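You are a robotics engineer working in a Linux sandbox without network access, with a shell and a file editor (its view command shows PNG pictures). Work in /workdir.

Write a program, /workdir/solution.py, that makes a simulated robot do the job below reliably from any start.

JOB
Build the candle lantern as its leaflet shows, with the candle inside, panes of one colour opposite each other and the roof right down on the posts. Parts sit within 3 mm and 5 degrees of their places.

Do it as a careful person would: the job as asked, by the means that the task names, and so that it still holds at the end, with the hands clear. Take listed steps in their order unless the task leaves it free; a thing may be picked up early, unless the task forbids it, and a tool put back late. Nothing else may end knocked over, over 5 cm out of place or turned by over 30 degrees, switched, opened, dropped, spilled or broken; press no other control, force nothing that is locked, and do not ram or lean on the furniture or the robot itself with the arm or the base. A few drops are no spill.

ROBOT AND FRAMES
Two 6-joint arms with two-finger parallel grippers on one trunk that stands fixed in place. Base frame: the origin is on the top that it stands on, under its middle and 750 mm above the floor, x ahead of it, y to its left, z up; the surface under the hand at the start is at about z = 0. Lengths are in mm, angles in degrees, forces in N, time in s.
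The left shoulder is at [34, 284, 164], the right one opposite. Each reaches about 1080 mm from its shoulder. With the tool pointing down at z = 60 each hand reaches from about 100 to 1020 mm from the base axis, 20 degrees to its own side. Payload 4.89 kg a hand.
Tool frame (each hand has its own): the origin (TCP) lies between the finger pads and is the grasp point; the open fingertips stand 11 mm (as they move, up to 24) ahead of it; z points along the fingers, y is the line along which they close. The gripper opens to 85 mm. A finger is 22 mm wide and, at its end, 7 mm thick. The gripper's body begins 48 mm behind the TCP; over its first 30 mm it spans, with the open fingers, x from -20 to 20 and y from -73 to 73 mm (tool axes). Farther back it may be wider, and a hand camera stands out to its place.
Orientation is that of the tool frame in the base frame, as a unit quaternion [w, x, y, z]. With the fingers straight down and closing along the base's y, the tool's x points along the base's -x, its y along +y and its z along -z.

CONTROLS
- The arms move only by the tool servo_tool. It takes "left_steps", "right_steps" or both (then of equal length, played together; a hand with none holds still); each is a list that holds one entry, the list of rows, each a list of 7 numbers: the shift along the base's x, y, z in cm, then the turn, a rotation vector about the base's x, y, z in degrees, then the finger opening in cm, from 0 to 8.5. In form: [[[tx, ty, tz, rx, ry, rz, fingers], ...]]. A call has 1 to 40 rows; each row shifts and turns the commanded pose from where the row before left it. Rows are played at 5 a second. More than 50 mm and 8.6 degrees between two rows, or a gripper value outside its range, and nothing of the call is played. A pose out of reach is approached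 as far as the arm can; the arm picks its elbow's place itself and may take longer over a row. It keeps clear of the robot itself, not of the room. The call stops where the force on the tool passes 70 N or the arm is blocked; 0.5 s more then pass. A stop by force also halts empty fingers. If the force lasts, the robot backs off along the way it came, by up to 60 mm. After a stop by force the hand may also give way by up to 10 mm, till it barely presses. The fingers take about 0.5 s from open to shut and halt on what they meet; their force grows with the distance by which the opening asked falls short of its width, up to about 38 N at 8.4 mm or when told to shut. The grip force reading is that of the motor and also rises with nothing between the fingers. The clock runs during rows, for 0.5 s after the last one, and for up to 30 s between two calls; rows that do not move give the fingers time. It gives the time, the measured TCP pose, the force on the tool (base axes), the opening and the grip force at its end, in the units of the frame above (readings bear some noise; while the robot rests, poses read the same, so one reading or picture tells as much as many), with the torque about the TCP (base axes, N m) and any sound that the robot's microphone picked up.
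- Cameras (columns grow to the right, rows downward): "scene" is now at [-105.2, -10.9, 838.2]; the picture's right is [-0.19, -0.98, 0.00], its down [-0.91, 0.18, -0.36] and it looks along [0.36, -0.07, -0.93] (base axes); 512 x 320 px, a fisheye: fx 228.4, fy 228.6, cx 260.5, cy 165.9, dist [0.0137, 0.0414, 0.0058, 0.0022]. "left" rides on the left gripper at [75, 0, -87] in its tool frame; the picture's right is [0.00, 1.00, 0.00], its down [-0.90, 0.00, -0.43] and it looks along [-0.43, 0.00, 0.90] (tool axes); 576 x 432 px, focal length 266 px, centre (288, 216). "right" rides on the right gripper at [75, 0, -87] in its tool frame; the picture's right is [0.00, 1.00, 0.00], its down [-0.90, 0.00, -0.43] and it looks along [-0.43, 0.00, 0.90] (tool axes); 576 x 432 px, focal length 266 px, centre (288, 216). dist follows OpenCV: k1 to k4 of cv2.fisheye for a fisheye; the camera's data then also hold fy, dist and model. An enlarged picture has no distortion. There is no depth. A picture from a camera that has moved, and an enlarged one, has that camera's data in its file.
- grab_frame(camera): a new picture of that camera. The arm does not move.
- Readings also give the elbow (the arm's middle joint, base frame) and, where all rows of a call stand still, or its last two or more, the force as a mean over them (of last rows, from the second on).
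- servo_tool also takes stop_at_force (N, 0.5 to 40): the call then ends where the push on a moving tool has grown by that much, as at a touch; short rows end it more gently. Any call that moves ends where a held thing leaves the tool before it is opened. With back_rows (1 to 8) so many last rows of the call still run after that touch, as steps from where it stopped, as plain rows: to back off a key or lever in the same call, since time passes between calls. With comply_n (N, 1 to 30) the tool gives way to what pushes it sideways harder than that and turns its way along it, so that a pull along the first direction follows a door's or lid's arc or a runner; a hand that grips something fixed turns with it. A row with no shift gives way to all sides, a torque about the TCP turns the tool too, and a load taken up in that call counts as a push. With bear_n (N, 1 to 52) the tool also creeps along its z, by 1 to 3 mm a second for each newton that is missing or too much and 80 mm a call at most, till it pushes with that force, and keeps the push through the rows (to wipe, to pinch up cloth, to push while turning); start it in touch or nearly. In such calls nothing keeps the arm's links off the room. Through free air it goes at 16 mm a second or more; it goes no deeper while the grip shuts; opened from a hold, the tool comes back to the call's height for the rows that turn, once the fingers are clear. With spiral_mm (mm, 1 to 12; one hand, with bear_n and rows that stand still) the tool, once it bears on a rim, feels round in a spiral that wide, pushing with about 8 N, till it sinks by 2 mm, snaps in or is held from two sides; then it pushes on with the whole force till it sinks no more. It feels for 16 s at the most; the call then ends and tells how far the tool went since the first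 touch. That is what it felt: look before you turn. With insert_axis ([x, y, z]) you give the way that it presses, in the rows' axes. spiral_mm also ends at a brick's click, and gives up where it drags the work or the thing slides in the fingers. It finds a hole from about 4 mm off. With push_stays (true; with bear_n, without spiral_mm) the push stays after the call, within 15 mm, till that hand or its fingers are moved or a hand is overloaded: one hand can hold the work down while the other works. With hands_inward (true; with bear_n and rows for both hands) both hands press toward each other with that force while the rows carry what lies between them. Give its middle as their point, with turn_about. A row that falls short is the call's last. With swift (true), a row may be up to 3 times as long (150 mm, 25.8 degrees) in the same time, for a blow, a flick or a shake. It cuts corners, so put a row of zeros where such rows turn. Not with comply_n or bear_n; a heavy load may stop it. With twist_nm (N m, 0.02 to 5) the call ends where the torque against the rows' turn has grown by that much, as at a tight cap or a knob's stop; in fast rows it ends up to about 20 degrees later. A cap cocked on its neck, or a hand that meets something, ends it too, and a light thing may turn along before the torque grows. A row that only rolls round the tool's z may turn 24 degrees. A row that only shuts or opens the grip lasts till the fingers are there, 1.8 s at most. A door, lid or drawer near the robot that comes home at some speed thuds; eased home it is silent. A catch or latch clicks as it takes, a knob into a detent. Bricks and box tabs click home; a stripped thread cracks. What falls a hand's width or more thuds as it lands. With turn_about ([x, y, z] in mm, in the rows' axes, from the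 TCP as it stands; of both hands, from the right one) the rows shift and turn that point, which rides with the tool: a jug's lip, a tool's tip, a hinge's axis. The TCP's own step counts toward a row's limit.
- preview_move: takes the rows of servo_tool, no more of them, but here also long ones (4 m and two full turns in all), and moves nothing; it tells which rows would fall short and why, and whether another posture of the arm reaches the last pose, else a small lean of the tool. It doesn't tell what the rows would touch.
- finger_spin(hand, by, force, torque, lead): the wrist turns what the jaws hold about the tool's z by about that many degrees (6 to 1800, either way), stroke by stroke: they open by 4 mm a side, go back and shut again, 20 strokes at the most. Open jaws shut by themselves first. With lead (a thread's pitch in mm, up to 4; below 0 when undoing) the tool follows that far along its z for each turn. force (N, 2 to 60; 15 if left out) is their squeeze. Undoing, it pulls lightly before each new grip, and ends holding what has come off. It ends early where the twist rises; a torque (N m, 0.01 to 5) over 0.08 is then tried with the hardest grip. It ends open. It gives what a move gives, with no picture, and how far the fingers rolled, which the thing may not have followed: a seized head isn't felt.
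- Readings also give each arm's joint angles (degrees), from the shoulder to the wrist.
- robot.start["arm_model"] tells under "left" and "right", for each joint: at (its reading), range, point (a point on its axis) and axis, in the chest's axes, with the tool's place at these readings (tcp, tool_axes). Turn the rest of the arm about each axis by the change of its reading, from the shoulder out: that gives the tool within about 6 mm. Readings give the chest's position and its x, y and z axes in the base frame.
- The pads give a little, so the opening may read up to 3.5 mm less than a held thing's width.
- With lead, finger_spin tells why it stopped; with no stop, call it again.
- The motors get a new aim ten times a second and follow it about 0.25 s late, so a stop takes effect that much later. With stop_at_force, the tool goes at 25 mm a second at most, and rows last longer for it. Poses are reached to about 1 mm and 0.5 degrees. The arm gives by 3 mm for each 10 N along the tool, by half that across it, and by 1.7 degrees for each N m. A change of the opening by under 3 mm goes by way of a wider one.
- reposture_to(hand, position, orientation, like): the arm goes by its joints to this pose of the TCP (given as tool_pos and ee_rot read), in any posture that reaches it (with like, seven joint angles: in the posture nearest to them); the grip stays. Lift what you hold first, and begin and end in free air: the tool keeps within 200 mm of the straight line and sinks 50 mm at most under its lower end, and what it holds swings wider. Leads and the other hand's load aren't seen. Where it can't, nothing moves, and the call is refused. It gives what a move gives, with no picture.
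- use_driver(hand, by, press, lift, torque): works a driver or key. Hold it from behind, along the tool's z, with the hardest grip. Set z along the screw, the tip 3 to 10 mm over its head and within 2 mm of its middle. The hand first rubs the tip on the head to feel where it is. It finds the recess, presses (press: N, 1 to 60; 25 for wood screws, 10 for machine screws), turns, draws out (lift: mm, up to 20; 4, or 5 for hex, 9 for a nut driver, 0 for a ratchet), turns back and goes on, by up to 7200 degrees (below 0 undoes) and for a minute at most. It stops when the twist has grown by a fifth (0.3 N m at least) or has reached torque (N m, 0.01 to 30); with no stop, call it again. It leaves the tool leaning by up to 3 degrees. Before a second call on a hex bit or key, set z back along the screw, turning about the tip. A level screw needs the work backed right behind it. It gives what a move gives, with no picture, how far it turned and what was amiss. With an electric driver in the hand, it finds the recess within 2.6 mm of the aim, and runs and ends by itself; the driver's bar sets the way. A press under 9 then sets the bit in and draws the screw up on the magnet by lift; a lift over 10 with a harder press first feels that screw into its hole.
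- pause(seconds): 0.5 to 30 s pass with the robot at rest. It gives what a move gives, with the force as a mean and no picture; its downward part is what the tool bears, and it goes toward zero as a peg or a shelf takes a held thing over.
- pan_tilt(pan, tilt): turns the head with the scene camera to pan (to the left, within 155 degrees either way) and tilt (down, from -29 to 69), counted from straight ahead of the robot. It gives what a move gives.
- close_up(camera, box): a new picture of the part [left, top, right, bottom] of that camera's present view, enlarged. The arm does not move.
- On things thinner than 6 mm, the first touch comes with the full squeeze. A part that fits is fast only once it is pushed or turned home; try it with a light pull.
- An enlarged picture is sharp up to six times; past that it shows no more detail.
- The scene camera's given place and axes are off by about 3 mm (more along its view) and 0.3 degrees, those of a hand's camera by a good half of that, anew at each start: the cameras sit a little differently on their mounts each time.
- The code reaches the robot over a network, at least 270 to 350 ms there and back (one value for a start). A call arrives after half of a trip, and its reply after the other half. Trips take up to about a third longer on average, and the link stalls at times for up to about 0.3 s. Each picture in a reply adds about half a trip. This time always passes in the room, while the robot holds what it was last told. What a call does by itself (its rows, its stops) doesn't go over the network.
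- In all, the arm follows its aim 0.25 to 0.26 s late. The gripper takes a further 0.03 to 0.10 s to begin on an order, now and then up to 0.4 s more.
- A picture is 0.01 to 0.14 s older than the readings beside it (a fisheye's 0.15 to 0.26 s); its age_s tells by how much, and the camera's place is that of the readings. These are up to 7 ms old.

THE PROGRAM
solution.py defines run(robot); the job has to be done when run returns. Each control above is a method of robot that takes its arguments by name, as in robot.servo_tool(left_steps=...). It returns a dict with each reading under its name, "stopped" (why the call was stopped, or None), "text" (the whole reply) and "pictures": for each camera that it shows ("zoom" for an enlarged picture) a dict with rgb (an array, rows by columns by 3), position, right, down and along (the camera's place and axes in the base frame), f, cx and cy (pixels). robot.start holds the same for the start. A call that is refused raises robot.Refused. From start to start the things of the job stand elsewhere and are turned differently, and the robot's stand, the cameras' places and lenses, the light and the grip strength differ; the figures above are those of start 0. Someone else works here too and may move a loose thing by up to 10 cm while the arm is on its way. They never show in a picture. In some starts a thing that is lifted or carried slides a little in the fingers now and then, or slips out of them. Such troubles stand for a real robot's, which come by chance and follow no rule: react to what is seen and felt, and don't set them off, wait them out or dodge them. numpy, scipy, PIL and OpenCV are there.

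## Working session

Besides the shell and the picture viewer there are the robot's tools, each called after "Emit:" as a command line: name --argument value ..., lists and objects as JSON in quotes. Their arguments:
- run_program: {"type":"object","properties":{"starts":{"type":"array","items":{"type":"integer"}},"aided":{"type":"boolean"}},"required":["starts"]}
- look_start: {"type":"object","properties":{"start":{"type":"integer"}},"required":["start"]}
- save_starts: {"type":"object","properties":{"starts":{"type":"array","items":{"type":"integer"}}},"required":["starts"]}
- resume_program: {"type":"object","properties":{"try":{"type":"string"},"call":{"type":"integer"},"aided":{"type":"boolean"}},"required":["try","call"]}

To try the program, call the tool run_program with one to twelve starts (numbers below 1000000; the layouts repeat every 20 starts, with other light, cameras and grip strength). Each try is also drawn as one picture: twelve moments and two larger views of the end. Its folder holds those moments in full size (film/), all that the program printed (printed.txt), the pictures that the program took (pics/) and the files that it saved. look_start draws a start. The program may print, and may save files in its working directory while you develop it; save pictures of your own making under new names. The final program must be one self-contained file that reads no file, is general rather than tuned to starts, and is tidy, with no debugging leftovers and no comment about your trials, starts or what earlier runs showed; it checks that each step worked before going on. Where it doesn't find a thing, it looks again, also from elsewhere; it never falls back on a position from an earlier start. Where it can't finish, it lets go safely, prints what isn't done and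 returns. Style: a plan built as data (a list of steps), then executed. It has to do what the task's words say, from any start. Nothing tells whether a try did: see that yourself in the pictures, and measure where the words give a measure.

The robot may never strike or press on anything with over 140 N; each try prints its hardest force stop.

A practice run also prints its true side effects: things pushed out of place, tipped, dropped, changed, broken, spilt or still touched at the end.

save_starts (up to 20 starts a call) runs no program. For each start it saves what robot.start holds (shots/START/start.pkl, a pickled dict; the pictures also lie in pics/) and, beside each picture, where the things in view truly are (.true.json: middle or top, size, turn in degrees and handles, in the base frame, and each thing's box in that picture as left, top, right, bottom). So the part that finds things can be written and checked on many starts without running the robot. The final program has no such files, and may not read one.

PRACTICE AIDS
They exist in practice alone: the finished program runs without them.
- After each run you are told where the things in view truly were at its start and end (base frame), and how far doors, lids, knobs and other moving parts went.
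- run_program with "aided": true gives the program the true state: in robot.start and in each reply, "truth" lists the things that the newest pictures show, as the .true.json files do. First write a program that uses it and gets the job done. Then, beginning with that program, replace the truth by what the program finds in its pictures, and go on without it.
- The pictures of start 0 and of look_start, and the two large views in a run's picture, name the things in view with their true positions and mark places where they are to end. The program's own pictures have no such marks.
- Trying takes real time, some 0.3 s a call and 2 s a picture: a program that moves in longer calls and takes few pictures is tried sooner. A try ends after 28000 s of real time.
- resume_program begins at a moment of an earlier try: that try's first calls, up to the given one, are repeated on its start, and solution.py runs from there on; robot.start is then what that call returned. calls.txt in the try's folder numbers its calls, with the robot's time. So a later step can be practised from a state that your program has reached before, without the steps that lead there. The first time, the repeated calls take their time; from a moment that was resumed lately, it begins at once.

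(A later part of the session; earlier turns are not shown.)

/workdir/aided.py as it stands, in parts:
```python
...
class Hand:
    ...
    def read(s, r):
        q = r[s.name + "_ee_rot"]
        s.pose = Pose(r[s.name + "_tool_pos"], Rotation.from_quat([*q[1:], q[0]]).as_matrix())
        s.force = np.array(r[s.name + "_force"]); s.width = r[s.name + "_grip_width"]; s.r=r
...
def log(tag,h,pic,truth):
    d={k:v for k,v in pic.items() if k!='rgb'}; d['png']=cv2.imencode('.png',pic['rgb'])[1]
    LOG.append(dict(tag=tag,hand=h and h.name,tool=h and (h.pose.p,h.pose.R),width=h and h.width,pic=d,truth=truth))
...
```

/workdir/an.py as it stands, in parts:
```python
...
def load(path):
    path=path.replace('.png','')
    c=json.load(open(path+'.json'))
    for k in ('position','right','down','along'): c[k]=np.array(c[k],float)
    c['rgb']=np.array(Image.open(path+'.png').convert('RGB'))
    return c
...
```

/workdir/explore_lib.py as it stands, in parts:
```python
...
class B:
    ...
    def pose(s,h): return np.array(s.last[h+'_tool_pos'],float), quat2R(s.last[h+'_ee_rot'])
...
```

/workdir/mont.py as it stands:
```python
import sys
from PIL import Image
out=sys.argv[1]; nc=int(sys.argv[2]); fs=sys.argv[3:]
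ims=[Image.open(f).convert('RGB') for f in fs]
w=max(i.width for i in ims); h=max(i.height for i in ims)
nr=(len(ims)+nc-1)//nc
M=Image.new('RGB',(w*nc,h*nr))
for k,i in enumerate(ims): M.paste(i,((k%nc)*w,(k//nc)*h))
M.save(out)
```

View /workdir/start0/pics/000_scene.png

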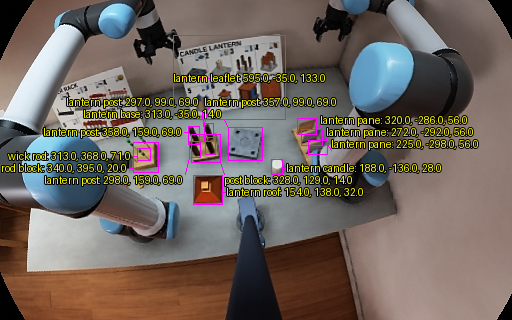

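```bash
cd /workdir && ls runs/009_start0 runs/009_start0/film | head -60; python3 -c "
import pickle
L=pickle.load(open('runs/009_start0/log.pkl','rb'))
for i,l in enumerate(L): print(i,l['tag'],l['hand'],round(l['pic']['f']),end=' | ')
s=pickle.load(open('shots/0/start.pkl','rb'))
print(); print(s.keys()); print(s['arm_model'])
print(L[5]['truth'][:3])
"; cat shots/0/pics/000_scene.true.json | head -60
```

```text
runs/009_start0:
calls.txt
film
film.png
log.pkl
pics
printed.txt
solution.py

runs/009_start0/film:
00_0s.png
01_18s.png
02_46s.png
03_67s.png
04_92s.png
05_114s.png
06_145s.png
07_174s.png
08_220s.png
09_258s.png
10_325s.png
11_381s.png
0 scene None 731 | 1 scene None 720 | 2 scene None 505 | 3 survey left 266 | 4 survey left 532 | 5 survey left 532 | 6 survey right 266 | 7 survey right 532 | 8 survey right 532 | 9 hover candle right 266 | 10 hover candle right 532 | 11 held0 candle right 425 | 12 lifted candle right 425 | 13 carried candle right 425 | 14 above candle right 425 | 15 target candle right 346 | 16 seated candle right 425 | 17 after candle right 399 | 18 hover post left 266 | 19 hover post left 532 | 20 held0 post left 425 | 21 lifted post left 425 | 22 carried post left 425 | 23 above post left 425 | 24 target post left 346 | 25 seated post left 425 | 26 after post left 399 | 27 hover post left 266 | 28 hover post left 532 | 29 held0 post left 425 | 30 lifted post left 425 | 31 carried post left 425 | 32 above post left 425 | 33 target post left 346 | 34 seated post left 425 | 35 after post left 399 | 36 hover post left 266 | 37 hover post left 532 | 38 held0 post left 425 | 39 lifted post left 425 | 40 carried post left 425 | 41 above post left 425 | 42 target post left 346 | 43 seated post left 425 | 44 after post left 399 | 45 hover post left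 266 | 46 hover post left 532 | 47 held0 post left 425 | 48 lifted post left 425 | 49 carried post left 425 | 50 above post left 425 | 51 target post left 345 | 52 seated post left 425 | 53 after post left 399 | 54 hover pane right 266 | 55 hover pane right 532 | 56 held0 pane right 425 | 57 lifted pane right 425 | 58 carried pane right 425 | 59 lost right 266 | 60 hover pane right 266 | 61 hover pane right 532 | 62 held0 pane right 425 | 63 lifted pane right 425 | 64 carried pane right 425 | 65 above pane right 425 | 66 target pane right 345 | 67 seated pane right 425 | 68 after pane right 399 | 69 hover pane right 266 | 70 hover pane right 532 | 71 held0 pane right 425 | 72 lifted pane right 425 | 73 carried pane right 425 | 74 above pane right 425 | 75 target pane right 346 | 76 seated pane right 425 | 77 after pane right 399 | 78 hover pane right 266 | 79 hover pane right 532 | 80 held0 pane right 425 | 81 lifted pane right 425 | 82 carried pane right 425 | 83 above pane right 425 | 84 target pane right 346 | 85 seated pane right 425 | 86 after pane right 399 | 87 hover roof left 266 | 88 hover roof left 532 | 89 held0 roof left 292 | 90 lifted roof left 292 | 91 carried roof left 292 | 92 above roof left 292 | 93 target roof left 346 | 94 seated roof left 292 | 95 after roof left 399 | 
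dict_keys(['stopped', 'text', 't', 'left_tool_pos', 'left_ee_rot', 'left_force', 'left_torque', 'left_grip_width', 'left_grasp_force', 'left_joint angles', 'left_elbow', 'right_tool_pos', 'right_ee_rot', 'right_force', 'right_torque', 'right_grip_width', 'right_grasp_force', 'right_joint angles', 'right_elbow', 'chest position', 'chest axes', 'head pan, tilt', 'pictures', 'arm_model'])
{'left': {'at': [10.69, 0.99, 0.0, 89.54, 90.53, 90.0, 10.69], 'range': [[-170.0, 170.0], [-95.0, 112.0], [0.0, 0.0], [2.0, 164.0], [-66.0, 273.0], [-170.0, 170.0], [-175.0, 175.0]], 'point': [[60.0, 420.0, 0.0], [34.4, 284.4, 0.0], [34.4, 284.4, 0.0], [65.9, 411.8, 425.0], [451.1, 339.1, 421.4], [427.5, 214.3, 421.4], [525.8, 195.7, 321.4]], 'axis': [[0.0, 0.0, -1.0], [0.1855, 0.9827, 0.0], [0.0, 0.0, 0.0], [0.1855, 0.9827, 0.0], [-0.1855, -0.9827, 0.0], [0.9827, -0.1855, 0.0], [0.0, 0.0001, 1.0]], 'slides': [False, False, False, False, False, False, False], 'tcp': [525.8, 195.7, 179.3], 'tool_axes': [[-1.0, 0.0, 0.0], [0.0, 1.0, -0.0001], [0.0, -0.0001, -1.0]]}, 'right': {'at': [-15.1, -0.03, 0.0, 97.41, 97.38, 90.0, -15.1], 'range': [[-170.0, 170.0], [-95.0, 112.0], [0.0, 0.0], [2.0, 164.0], [-66.0, 273.0], [-170.0, 170.0], [-175.0, 175.0]], 'point': [[60.0, -420.0, 0.0], [96.0, -286.8, 0.0], [96.0, -286.8, 0.0], [61.6, -413.2, 425.0], [437.0, -514.5, 374.7], [470.0, -391.9, 374.7], [566.6, -417.9, 274.7]], 'axis': [[0.0, 0.0, 1.0], [0.2606, 0.9655, 0.0], [0.0, 0.0, 0.0], [0.2606, 0.9655, 0.0], [-0.2606, -0.9655, 0.0], [-0.9655, 0.2606, 0.0], [0.0, 0.0001, -1.0]], 'slides': [False, False, False, False, False, False, False], 'tcp': [566.6, -417.9, 132.6], 'tool_axes': [[-1.0, 0.0, 0.0], [0.0, 1.0, 0.0001], [0.0, 0.0001, -1.0]]}}
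[{'name': 'lantern base', 'centre': [313.0, -35.0, 14.0], 'size': [116.0, 116.0, 28.0], 'yaw': 158.0, 'tilt': 0, 'foot_top_z': [0.0, 28.0]}, {'name': 'lantern post', 'centre': [357.0, 99.0, 69.0], 'size': [18.0, 18.0, 119.0], 'yaw': -91.0, 'tilt': 0, 'foot_top_z': [9.0, 128.0]}, {'name': 'lantern post', 'centre': [358.0, 159.0, 69.0], 'size': [18.0, 18.0, 119.0], 'yaw': -91.0, 'tilt': 0, 'foot_top_z': [9.0, 128.0]}]
{"time_s": 0.0, "things": [{"name": "lantern base", "centre": [313.0, -35.0, 14.0], "size": [116.0, 116.0, 28.0], "yaw": 158.0, "tilt": 0, "foot_top_z": [0.0, 28.0], "box": [228, 127, 262, 160]}, {"name": "lantern post", "centre": [357.0, 99.0, 69.0], "size": [18.0, 18.0, 119.0], "yaw": -91.0, "tilt": 0, "foot_top_z": [9.0, 128.0], "box": [204, 123, 213, 141]}, {"name": "lantern post", "centre": [358.0, 159.0, 69.0], "size": [18.0, 18.0, 119.0], "yaw": -91.0, "tilt": 0, "foot_top_z": [9.0, 128.0], "box": [188, 126, 199, 144]}, {"name": "lantern post", "centre": [298.0, 159.0, 69.0], "size": [18.0, 18.0, 119.0], "yaw": -91.0, "tilt": 0, "foot_top_z": [9.0, 128.0], "box": [189, 141, 200, 157]}, {"name": "lantern post", "centre": [297.0, 99.0, 69.0], "size": [18.0, 18.0, 119.0], "yaw": -91.0, "tilt": 0, "foot_top_z": [9.0, 128.0], "box": [205, 137, 215, 154]}, {"name": "lantern pane", "centre": [225.0, -298.0, 56.0], "size": [70.0, 3.0, 96.0], "yaw": -82.0, "tilt": 0, "foot_top_z": [8.0, 104.0], "box": [308, 140, 327, 154]}, {"name": "lantern pane", "centre": [320.0, -286.0, 56.0], "size": [70.0, 3.0, 96.0], "yaw": -82.0, "tilt": 0, "foot_top_z": [8.0, 104.0], "box": [297, 118, 316, 134]}, {"name": "lantern pane", "centre": [272.0, -292.0, 56.0], "size": [70.0, 3.0, 96.0], "yaw": -82.0, "tilt": 0, "foot_top_z": [8.0, 104.0], "box": [301, 129, 322, 145]}, {"name":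 "lantern candle", "centre": [188.0, -136.0, 28.0], "size": [40.0, 40.0, 55.0], "yaw": -6.0, "tilt": 0, "foot_top_z": [0.0, 55.0], "box": [271, 159, 282, 174]}, {"name": "lantern roof", "centre": [154.0, 138.0, 32.0], "size": [107.0, 107.0, 64.0], "yaw": 171.0, "tilt": 0, "foot_top_z": [0.0, 64.0], "box": [193, 175, 222, 204]}, {"name": "wick rod", "centre": [369.0, 366.0, 71.0], "size": [15.0, 15.0, 126.0], "yaw": 90.0, "tilt": 1, "foot_top_z": [8.0, 134.0]}, {"name": "lantern leaflet", "centre": [595.0, -35.0, 133.0], "size": [420.0, 193.0, 265.0], "yaw": -89.0, "tilt": 0, "foot_top_z": [0.0, 265.0], "box": [173, 35, 285, 119]}, {"name": "wick rod", "centre": [313.0, 368.0, 71.0], "size": [15.0, 15.0, 126.0], "yaw": 90.0, "tilt": 1, "foot_top_z": [8.0, 134.0], "box": [137, 148, 150, 160]}, {"name": "wick rod", "centre": [367.0, 422.0, 71.0], "size": [15.0, 15.0, 126.0], "yaw": 90.0, "tilt": 1, "foot_top_z": [8.0, 134.0]}, {"name": "post block", "centre": [328.0, 129.0, 14.0], "size": [104.0, 104.0, 28.0], "yaw": -91.0, "tilt": 0, "foot_top_z": [0.0, 28.0], "box": [191, 134, 220, 162]}, {"name": "rod block", "centre": [340.0, 395.0, 20.0], "size": [100.0, 100.0, 40.0], "yaw": -90.0, "tilt": 0, "foot_top_z": [0.0, 40.0], "box": [133, 142, 158, 172]}]}
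```

```bash
cd /workdir && cat > lm.py <<'EOF'
import sys,pickle,cv2,numpy as np
from PIL import Image
# usage: lm.py log out ncols idx...
L=pickle.load(open(sys.argv[1],'rb')); nc=int(sys.argv[3]); ims=[]
for k in sys.argv[4:]:
    l=L[int(k)]; im=cv2.imdecode(l['pic']['png'],1)
    im=cv2.resize(im,(576,432)) if im.shape[:2]!=(432,576) else im.copy()
    cv2.putText(im,f"{k} {l['tag']} {l['hand']}",(5,16),0,.55,(255,255,0),1); ims.append(im)
while len(ims)%nc: ims.append(ims[0]*0)
Image.fromarray(np.vstack([np.hstack(ims[k:k+nc]) for k in range(0,len(ims),nc)])).save(sys.argv[2])
EOF
python3 lm.py runs/009_start0/log.pkl pics/a.png 3 2 3 6 10 14 17 19 23 24
python3 lm.py runs/009_start0/log.pkl pics/b.png 3 61 63 65 66 68 86 88 92 95
```

```text
(no output)
```

View /workdir/pics/a.png

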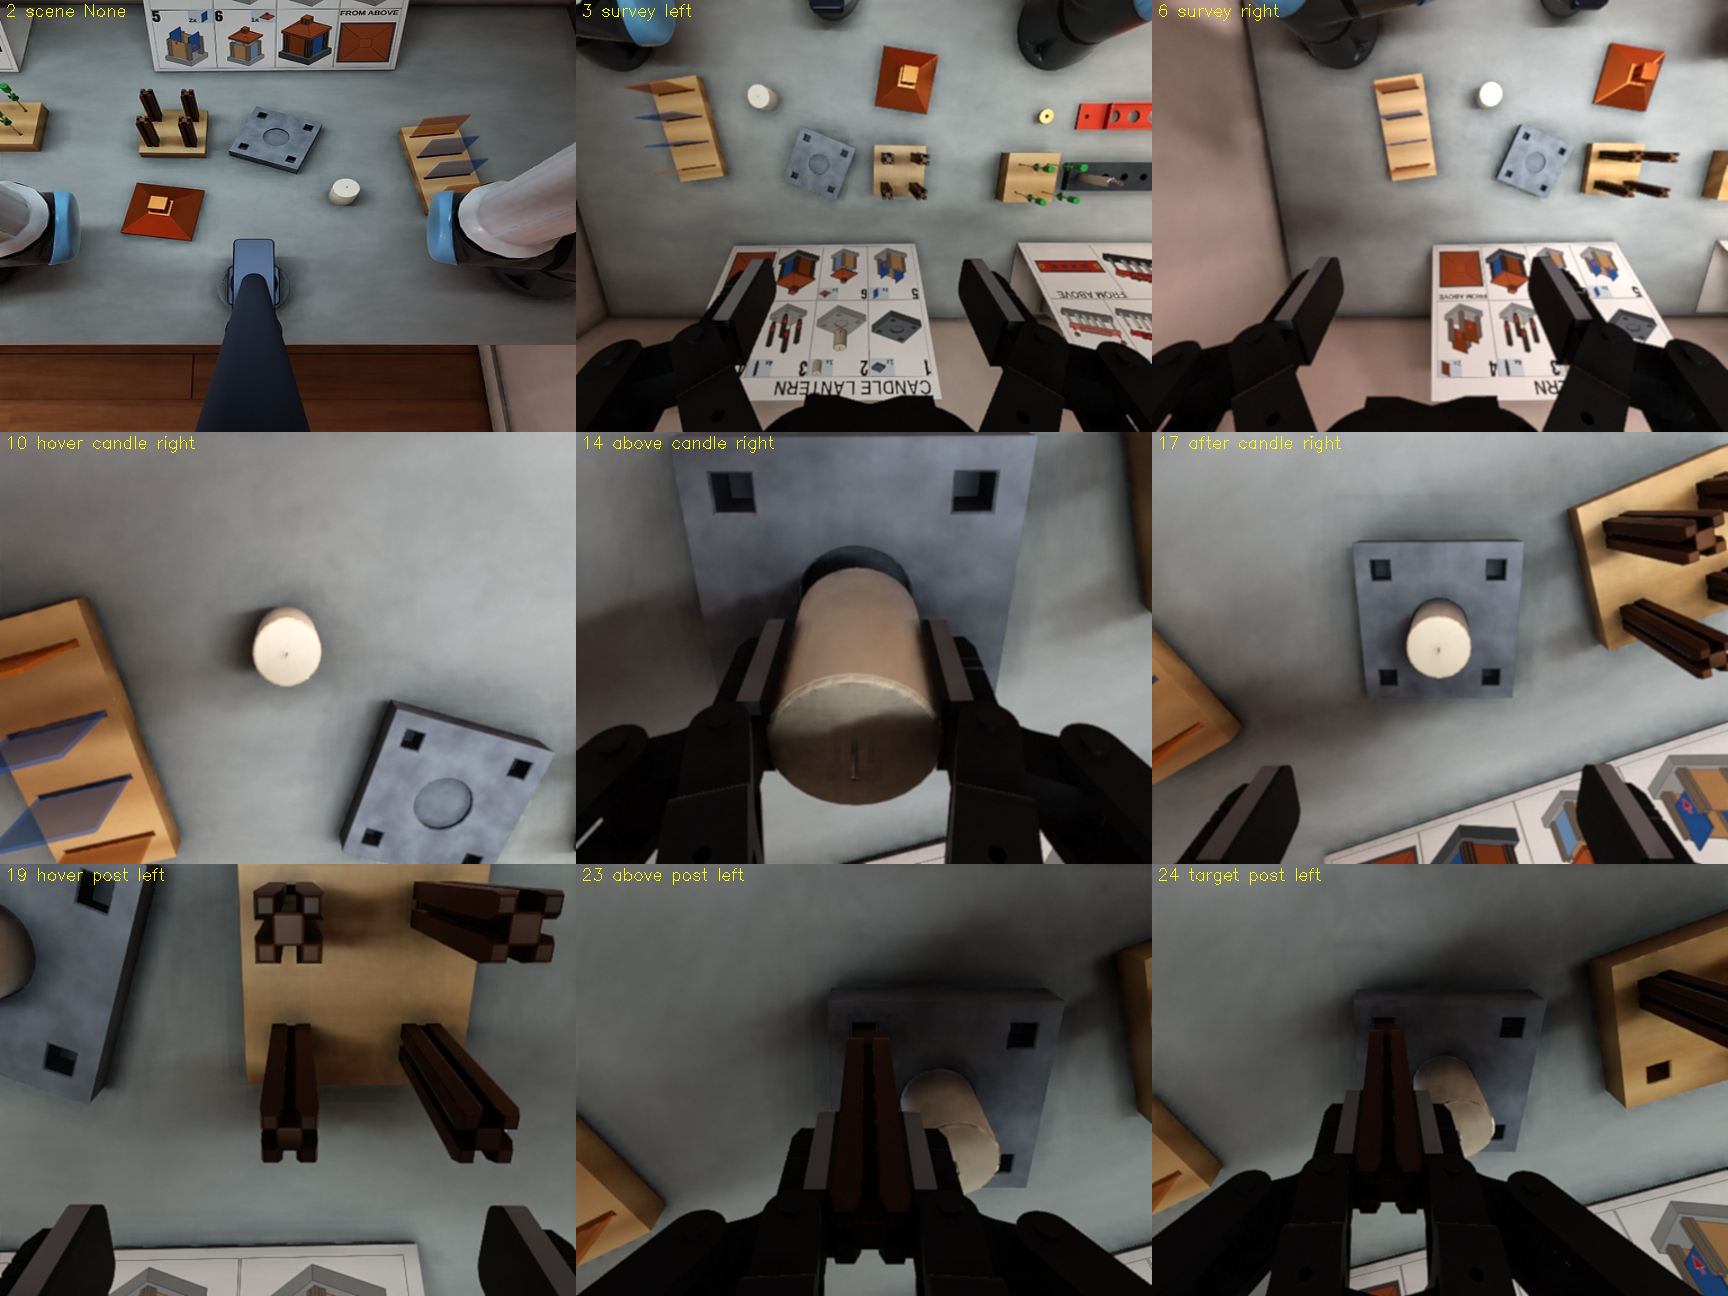

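View /workdir/pics/b.png

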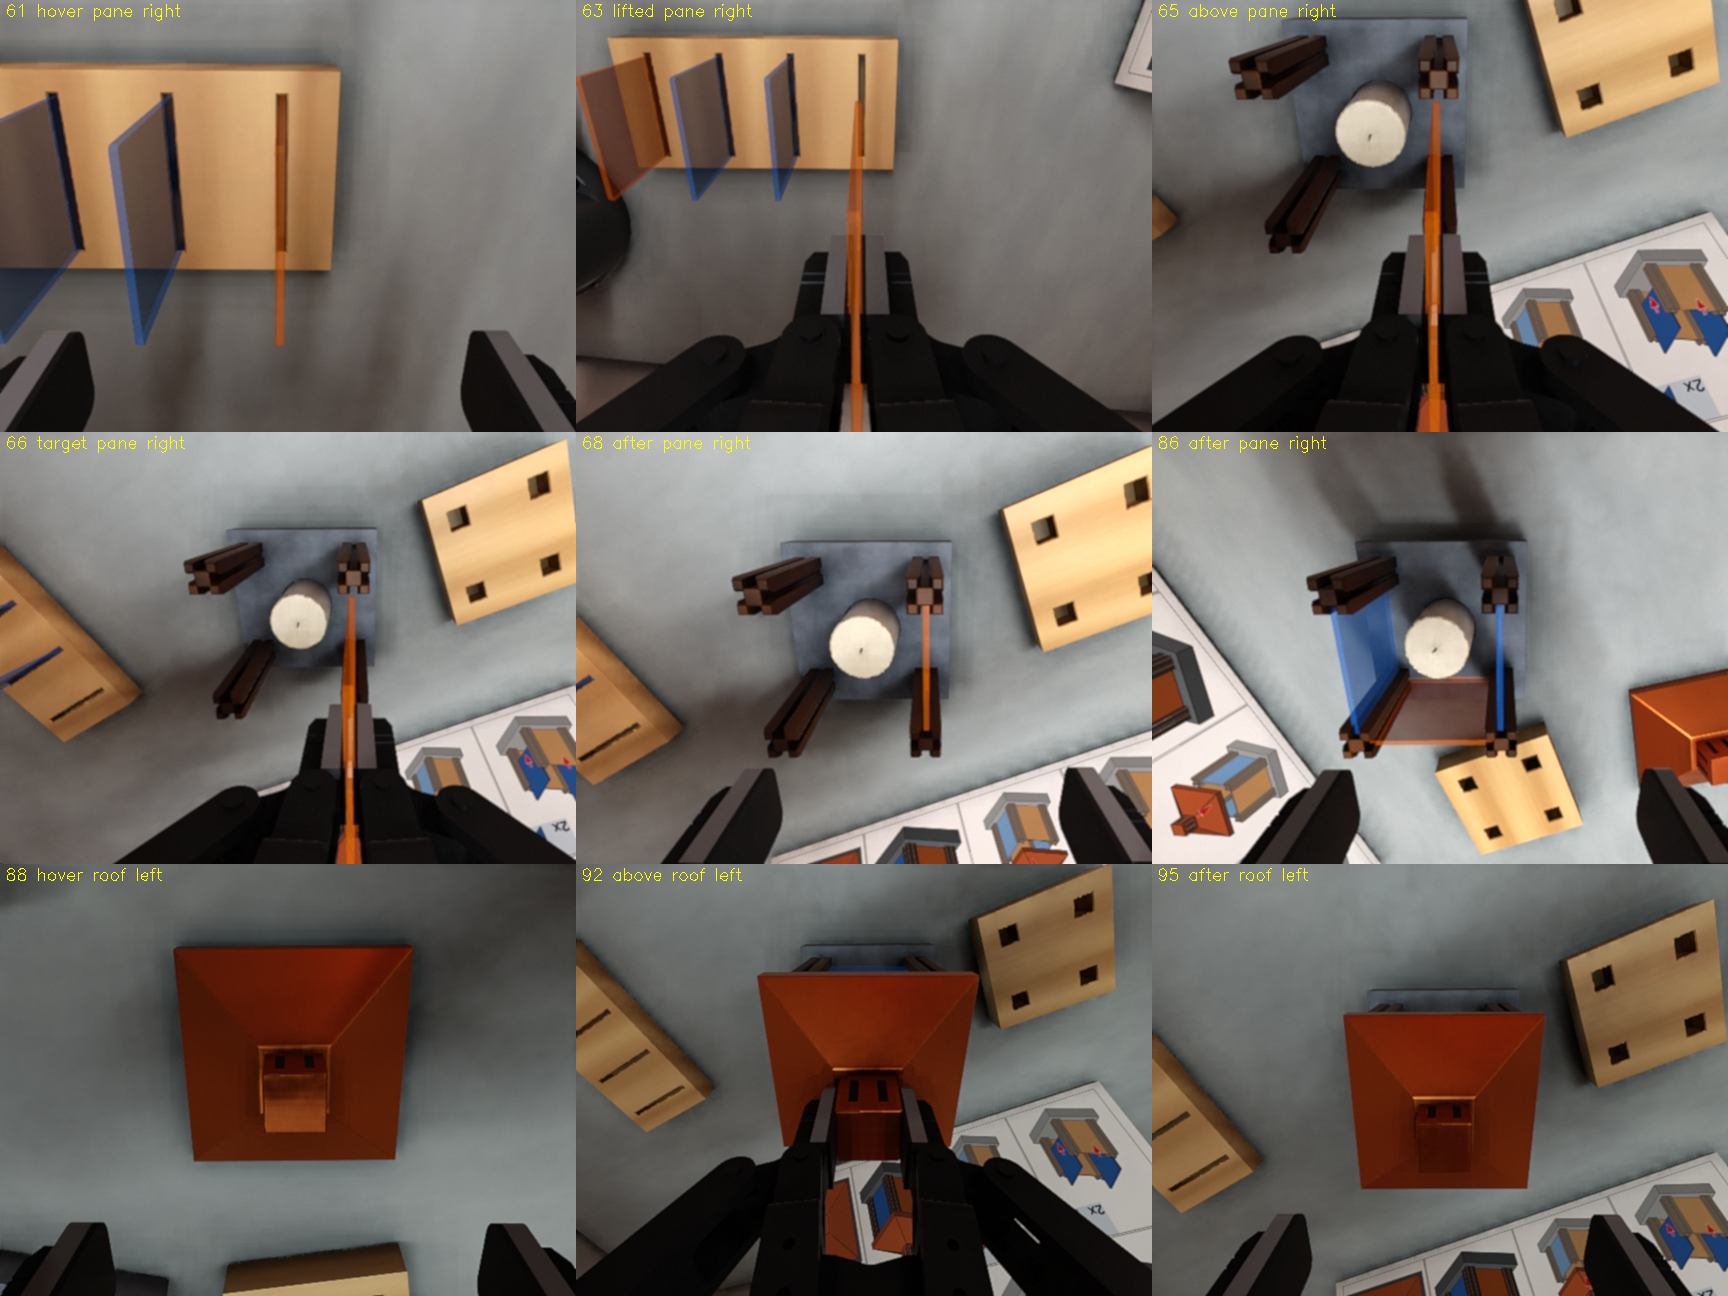

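```bash
cd /workdir && python3 mont.py pics/a.png 2 runs/009_start0/film/02_46s.png runs/009_start0/film/04_92s.png runs/009_start0/film/09_258s.png runs/009_start0/film/11_381s.png; python3 -c "
from PIL import Image; print(Image.open('pics/a.png').size)"; sed -n 150,400p layouts.txt | grep -E "^---|base|candle|roof|block|leaflet" | cut -c1-70 | paste - - - | head -40
```

```text
(1280, 800)
   lantern candle [195, -4, 28] [40, 40, 55] 58.0 	   lantern roof [210, 226, 32] [107, 107, 64] -60.0 	   lantern leaflet [623, 13, 133] [420, 193, 265] -85.0 
--- 10 [521.7, 206.3, 285.1] [469.9, -306.7, 272.2] [-29.5, 65.8] [-10	   lantern base [264, -40, 14] [116, 116, 28] -60.0 	   lantern candle [80, -68, 28] [40, 40, 55] 102.0 
   lantern roof [55, 129, 32] [107, 107, 64] 166.0 	   lantern leaflet [473, -30, 133] [420, 193, 265] -93.0 	   pane block [245, -250, 13] [92, 192, 26] -97.0 
   post block [254, 135, 14] [104, 104, 28] -88.0 	--- 11 [549.8, 112.1, 290.3] [445.7, -340.6, 304.0] [19.4, 68.8] [-107	   lantern base [219, -89, 14] [116, 116, 28] -140.0 
   lantern candle [119, -227, 28] [40, 40, 55] -38.0 	   lantern roof [170, 167, 32] [107, 107, 64] -106.0 	   lantern leaflet [516, -86, 133] [420, 193, 265] -88.0 
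   pane block [298, -260, 13] [92, 192, 26] -89.0 	   post block [327, 108, 14] [104, 104, 28] -93.0 	--- 12 [527.1, 192.0, 274.5] [599.1, -270.4, 281.0] [-24.3, 57.0] [-96
   lantern base [369, -26, 14] [116, 116, 28] -123.0 	   lantern candle [122, -96, 28] [40, 40, 55] -124.0 	   lantern roof [87, 136, 32] [107, 107, 64] 121.0 
   lantern leaflet [597, -59, 133] [420, 193, 265] -92.0 	   post block [371, 222, 14] [104, 104, 28] -87.0 	--- 13 [614.7, 241.7, 307.6] [513.3, -226.4, 299.5] [33.5, 68.8] [-113
   lantern base [418, -29, 14] [116, 116, 28] 152.0 	   lantern candle [259, 19, 28] [40, 40, 55] 30.0 	   lantern roof [139, 91, 32] [107, 107, 64] -149.0 
   lantern leaflet [629, -81, 133] [420, 193, 265] -86.0 	   pane block [347, -222, 13] [92, 192, 26] -99.0 	   post block [418, 240, 14] [104, 104, 28] -68.0 
   rod block [390, 445, 20] [100, 100, 40] -90.0 	--- 14 [604.4, 175.7, 247.8] [530.5, -294.3, 338.5] [28.1, 57.0] [-98.	   lantern base [394, -44, 14] [116, 116, 28] 171.0 
   lantern candle [283, -120, 28] [40, 40, 55] 62.0 	   lantern roof [207, 38, 32] [107, 107, 64] 132.0 	   lantern leaflet [612, -38, 133] [420, 193, 265] -89.0 
   post block [423, 154, 14] [104, 104, 28] -93.0 	   pane block [308, -216, 13] [92, 192, 26] -87.0 	   rod block [390, 445, 20] [100, 100, 40] -90.0 
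--- 15 [537.3, 162.6, 254.3] [508.3, -237.8, 244.7] [-2.7, 57.1] [-90.	   lantern base [373, -24, 14] [116, 116, 28] -100.0 	   lantern candle [215, -26, 28] [40, 40, 55] -67.0 
   lantern roof [189, 146, 32] [107, 107, 64] 103.0 	   post block [431, 142, 14] [104, 104, 28] -83.0 	   lantern leaflet [620, -23, 133] [420, 193, 265] -87.0 
   pane block [333, -254, 13] [92, 192, 26] -88.0 	   rod block [390, 445, 20] [100, 100, 40] -90.0 	--- 16 [559.7, -38.6, 305.1] [310.0, -771.6, 300.2] [-36.9, 68.8] [-11
   lantern base [401, -282, 14] [116, 116, 28] 144.0 	   lantern candle [223, -273, 28] [40, 40, 55] 58.0 	   lantern roof [93, -236, 32] [107, 107, 64] 100.0 
   lantern leaflet [619, -227, 133] [420, 193, 265] -88.0 	   post block [423, -80, 14] [104, 104, 28] -93.0 	   rod block [390, 145, 20] [100, 100, 40] -90.0 
--- 17 [561.0, -1.4, 343.6] [429.1, -539.5, 343.3] [-8.7, 68.8] [-104.	   lantern base [426, -249, 14] [116, 116, 28] -86.0 	   lantern candle [264, -285, 28] [40, 40, 55] -141.0 
   lantern roof [109, -153, 32] [107, 107, 64] -57.0 	   lantern leaflet [631, -220, 133] [420, 193, 265] -92.0 	   pane block [306, -444, 13] [92, 192, 26] -108.0 
   post block [405, -39, 14] [104, 104, 28] -69.0 	   rod block [390, 245, 20] [100, 100, 40] -90.0 	--- 18 [524.6, 199.0, 317.0] [501.9, -250.6, 339.7] [11.1, 58.0] [-92.
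   lantern base [370, 15, 14] [116, 116, 28] -39.0 	   lantern candle [349, -121, 28] [40, 40, 55] -49.0 	   lantern roof [144, 96, 32] [107, 107, 64] 20.0 
   lantern leaflet [635, 55, 133] [420, 193, 265] -91.0 	   post block [436, 190, 14] [104, 104, 28] -98.0 	   pane block [329, -243, 13] [92, 192, 26] -74.0 
--- 19 [586.7, 337.4, 343.4] [634.1, -260.2, 300.8] [-20.6, 68.8] [-10	   lantern base [406, -39, 14] [116, 116, 28] -124.0 	   lantern candle [275, -37, 28] [40, 40, 55] 75.0 
   lantern roof [184, 164, 32] [107, 107, 64] 76.0 	   lantern leaflet [629, 107, 133] [420, 193, 265] -89.0 	
```

View /workdir/pics/a.png

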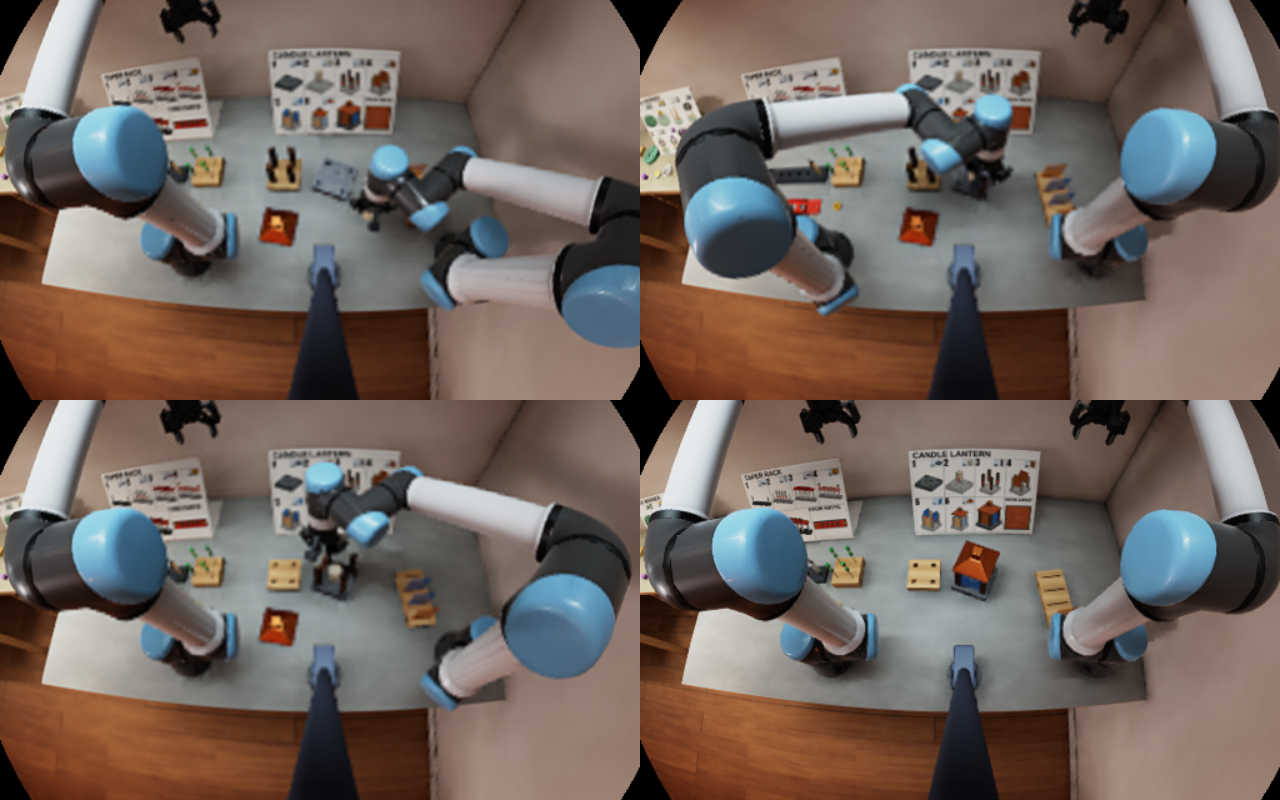

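```bash
cd /workdir && cat > src/a_geom.py <<'EOF'
import itertools
from dataclasses import dataclass, field

import cv2
import numpy as np
from scipy.optimize import least_squares
from scipy.spatial.transform import Rotation

# ---------------------------------------------------------------- frames (mm, degrees)

X, Y, Z = np.eye(3)
DOWN = np.diag([-1.0, 1.0, -1.0])


class Trouble(Exception):
    """A step did not go as it should; it may be tried again."""


def turn(vector):
    """Rotation matrix of a rotation vector."""
    return Rotation.from_rotvec(np.array(vector, float), degrees=True).as_matrix()


def turn_vector(matrix):
    return Rotation.from_matrix(matrix).as_rotvec(degrees=True)


def wrap(angle, period=360.0):
    return (angle + period / 2) % period - period / 2


def length(vector):
    return np.linalg.norm(vector, axis=-1)


def unit(vector):
    return vector / np.maximum(length(vector), 1e-9)[..., None]


class Pose:
    """A place p and axes R (as columns)."""

    def __init__(self, p=(0, 0, 0), R=np.eye(3)):
        self.p, self.R = np.array(p, float), np.array(R, float)

    def __call__(self, points):
        return np.asarray(points, float) @ self.R.T + self.p

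    def __mul__(self, other):
        return Pose(self(other.p), self.R @ other.R)

    def inverse(self):
        return Pose(-self.R.T @ self.p, self.R.T)

    def shifted(self, by):
        return Pose(self.p + by, self.R)

    def at_height(self, z):
        return Pose([self.p[0], self.p[1], z], self.R)

    def nudged(self, step):
        """The pose after a shift and a turn (six numbers) in its own axes."""
        return self * Pose(step[:3], turn(step[3:]))

    @property
    def yaw(self):
        return np.degrees(np.arctan2(self.R[1, 0] - self.R[0, 1], self.R[0, 0] + self.R[1, 1]))

    @property
    def tilt(self):
        return np.degrees(np.arccos(np.clip(self.R[2, 2], -1, 1)))


def upright(x, y, z=0.0, yaw=0.0):
    return Pose([x, y, z], turn(Z * yaw))


def angle_between(a, b):
    return length(turn_vector(a.R @ b.R.T))


def hand_pose(p, yaw, lean=0.0, roll=0.0):
    """Fingers down, turned by yaw, then leaning about the closing line (camera up if positive)."""
    return Pose(p, Rotation.from_euler("ZYX", [yaw, lean, roll], degrees=True).as_matrix() @ DOWN)


def hand_angles(pose):
    return Rotation.from_matrix(pose.R @ DOWN).as_euler("ZYX", degrees=True)

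EOF
python3 - <<'EOF'
exec(open('/workdir/src/a_geom.py').read())
p=hand_pose([0,0,0],0,30); print(p([75,0,-87]),p.R[:,2])
p=hand_pose([0,0,0],0,0); print(p([75,0,-87]),p.R[:,2])
import json,glob
for i in range(20):
    names={}
    for f in glob.glob(f'/workdir/shots/{i}/pics/*.true.json'):
        for t in json.load(open(f))['things']:
            names.setdefault(t['name'],set()).add((tuple(t['centre'][:2]),t['yaw']))
    print(i,{k:(list(v)[0] if 'block' in k else len(v)) for k,v in names.items()})
EOF
```

```text
[-21.45190528   0.         112.84421013] [-0.5        0.        -0.8660254]
[-75.   0.  87.] [ 0.  0. -1.]
0 {'lantern base': 1, 'lantern post': 4, 'lantern pane': 3, 'lantern candle': 1, 'lantern roof': 1, 'wick rod': 3, 'lantern leaflet': 1, 'post block': ((328.0, 129.0), -91.0), 'rod block': ((340.0, 395.0), -90.0)}
1 {'lantern base': 1, 'lantern post': 4, 'lantern pane': 2, 'lantern candle': 1, 'lantern roof': 1, 'lantern leaflet': 1, 'post block': ((384.0, 123.0), -99.0), 'pane block': ((258.0, -354.0), -67.0)}
2 {'lantern base': 1, 'lantern post': 4, 'lantern pane': 4, 'lantern candle': 1, 'lantern roof': 1, 'lantern leaflet': 1, 'post block': ((367.0, 129.0), -80.0), 'wick rod': 1, 'pane block': ((375.0, -336.0), -116.0), 'rod block': ((390.0, 345.0), -90.0)}
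3 {'lantern base': 1, 'lantern post': 4, 'lantern pane': 4, 'lantern candle': 1, 'lantern roof': 1, 'lantern leaflet': 1, 'wick rod': 3, 'post block': ((315.0, 206.0), -85.0)}
4 {'lantern base': 1, 'lantern post': 4, 'lantern pane': 4, 'lantern candle': 1, 'lantern roof': 1, 'lantern leaflet': 1, 'pane block': ((403.0, -307.0), -96.0), 'post block': ((405.0, 118.0), -66.0), 'wick rod': 2}
5 {'lantern base': 1, 'lantern post': 4, 'lantern pane': 4, 'lantern candle': 1, 'lantern roof': 1, 'lantern leaflet': 1, 'post block': ((395.0, 206.0), -127.0), 'pane block': ((343.0, -238.0), -78.0), 'rod block': ((340.0, 445.0), -90.0)}
6 {'lantern base': 1, 'lantern post': 4, 'lantern pane': 4, 'lantern candle': 1, 'lantern roof': 1, 'pane block': ((405.0, -238.0), -96.0), 'lantern leaflet': 1, 'post block': ((369.0, 235.0), -59.0), 'rod block': ((390.0, 445.0), -90.0)}
7 {'lantern base': 1, 'lantern post': 4, 'lantern pane': 4, 'lantern candle': 1, 'lantern roof': 1, 'post block': ((397.0, 140.0), -112.0), 'lantern leaflet': 1, 'pane block': ((348.0, -251.0), -125.0), 'wick rod': 1, 'rod block': ((340.0, 445.0), -90.0)}
8 {'lantern base': 1, 'lantern post': 4, 'lantern pane': 4, 'lantern candle': 1, 'lantern roof': 1, 'lantern leaflet': 1, 'post block': ((389.0, 175.0), -97.0), 'wick rod': 1, 'pane block': ((265.0, -298.0), -63.0)}
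9 {'lantern base': 1, 'lantern post': 4, 'lantern pane': 4, 'lantern candle': 1, 'lantern roof': 1, 'wick rod': 4, 'lantern leaflet': 1}
10 {'lantern base': 1, 'lantern post': 4, 'lantern pane': 4, 'lantern candle': 1, 'lantern roof': 1, 'lantern leaflet': 1, 'pane block': ((245.0, -250.0), -97.0), 'wick rod': 2, 'post block': ((254.0, 135.0), -88.0)}
11 {'lantern base': 1, 'lantern post': 4, 'lantern pane': 4, 'lantern candle': 1, 'lantern roof': 1, 'lantern leaflet': 1, 'pane block': ((298.0, -260.0), -89.0), 'post block': ((327.0, 108.0), -93.0)}
12 {'lantern base': 1, 'lantern post': 4, 'lantern pane': 4, 'lantern candle': 1, 'lantern roof': 1, 'lantern leaflet': 1, 'post block': ((371.0, 222.0), -87.0), 'wick rod': 3}
13 {'lantern base': 1, 'lantern post': 4, 'lantern pane': 4, 'lantern candle': 1, 'lantern roof': 1, 'lantern leaflet': 1, 'pane block': ((347.0, -222.0), -99.0), 'post block': ((418.0, 240.0), -68.0), 'rod block': ((390.0, 445.0), -90.0)}
14 {'lantern base': 1, 'lantern post': 4, 'lantern pane': 4, 'lantern candle': 1, 'lantern roof': 1, 'lantern leaflet': 1, 'post block': ((423.0, 154.0), -93.0), 'pane block': ((308.0, -216.0), -87.0), 'rod block': ((390.0, 445.0), -90.0)}
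15 {'lantern base': 1, 'lantern post': 4, 'lantern pane': 4, 'lantern candle': 1, 'lantern roof': 1, 'post block': ((431.0, 142.0), -83.0), 'lantern leaflet': 1, 'pane block': ((333.0, -254.0), -88.0), 'wick rod': 1, 'rod block': ((390.0, 445.0), -90.0)}
16 {'lantern base': 1, 'lantern post': 4, 'lantern pane': 4, 'lantern candle': 1, 'lantern roof': 1, 'wick rod': 2, 'lantern leaflet': 1, 'post block': ((423.0, -80.0), -93.0), 'rod block': ((390.0, 145.0), -90.0)}
17 {'lantern base': 1, 'lantern post': 4, 'lantern pane': 3, 'lantern candle': 1, 'lantern roof': 1, 'lantern leaflet': 1, 'wick rod': 2, 'pane block': ((306.0, -444.0), -108.0), 'post block': ((405.0, -39.0), -69.0), 'rod block': ((390.0, 245.0), -90.0)}
18 {'lantern base': 1, 'lantern post': 4, 'lantern pane': 4, 'lantern candle': 1, 'lantern roof': 1, 'lantern leaflet': 1, 'post block': ((436.0, 190.0), -98.0), 'wick rod': 2, 'pane block': ((329.0, -243.0), -74.0)}
19 {'lantern base': 1, 'lantern post': 4, 'lantern pane': 4, 'lantern candle': 1, 'lantern roof': 1, 'wick rod': 4, 'lantern leaflet': 1}
```

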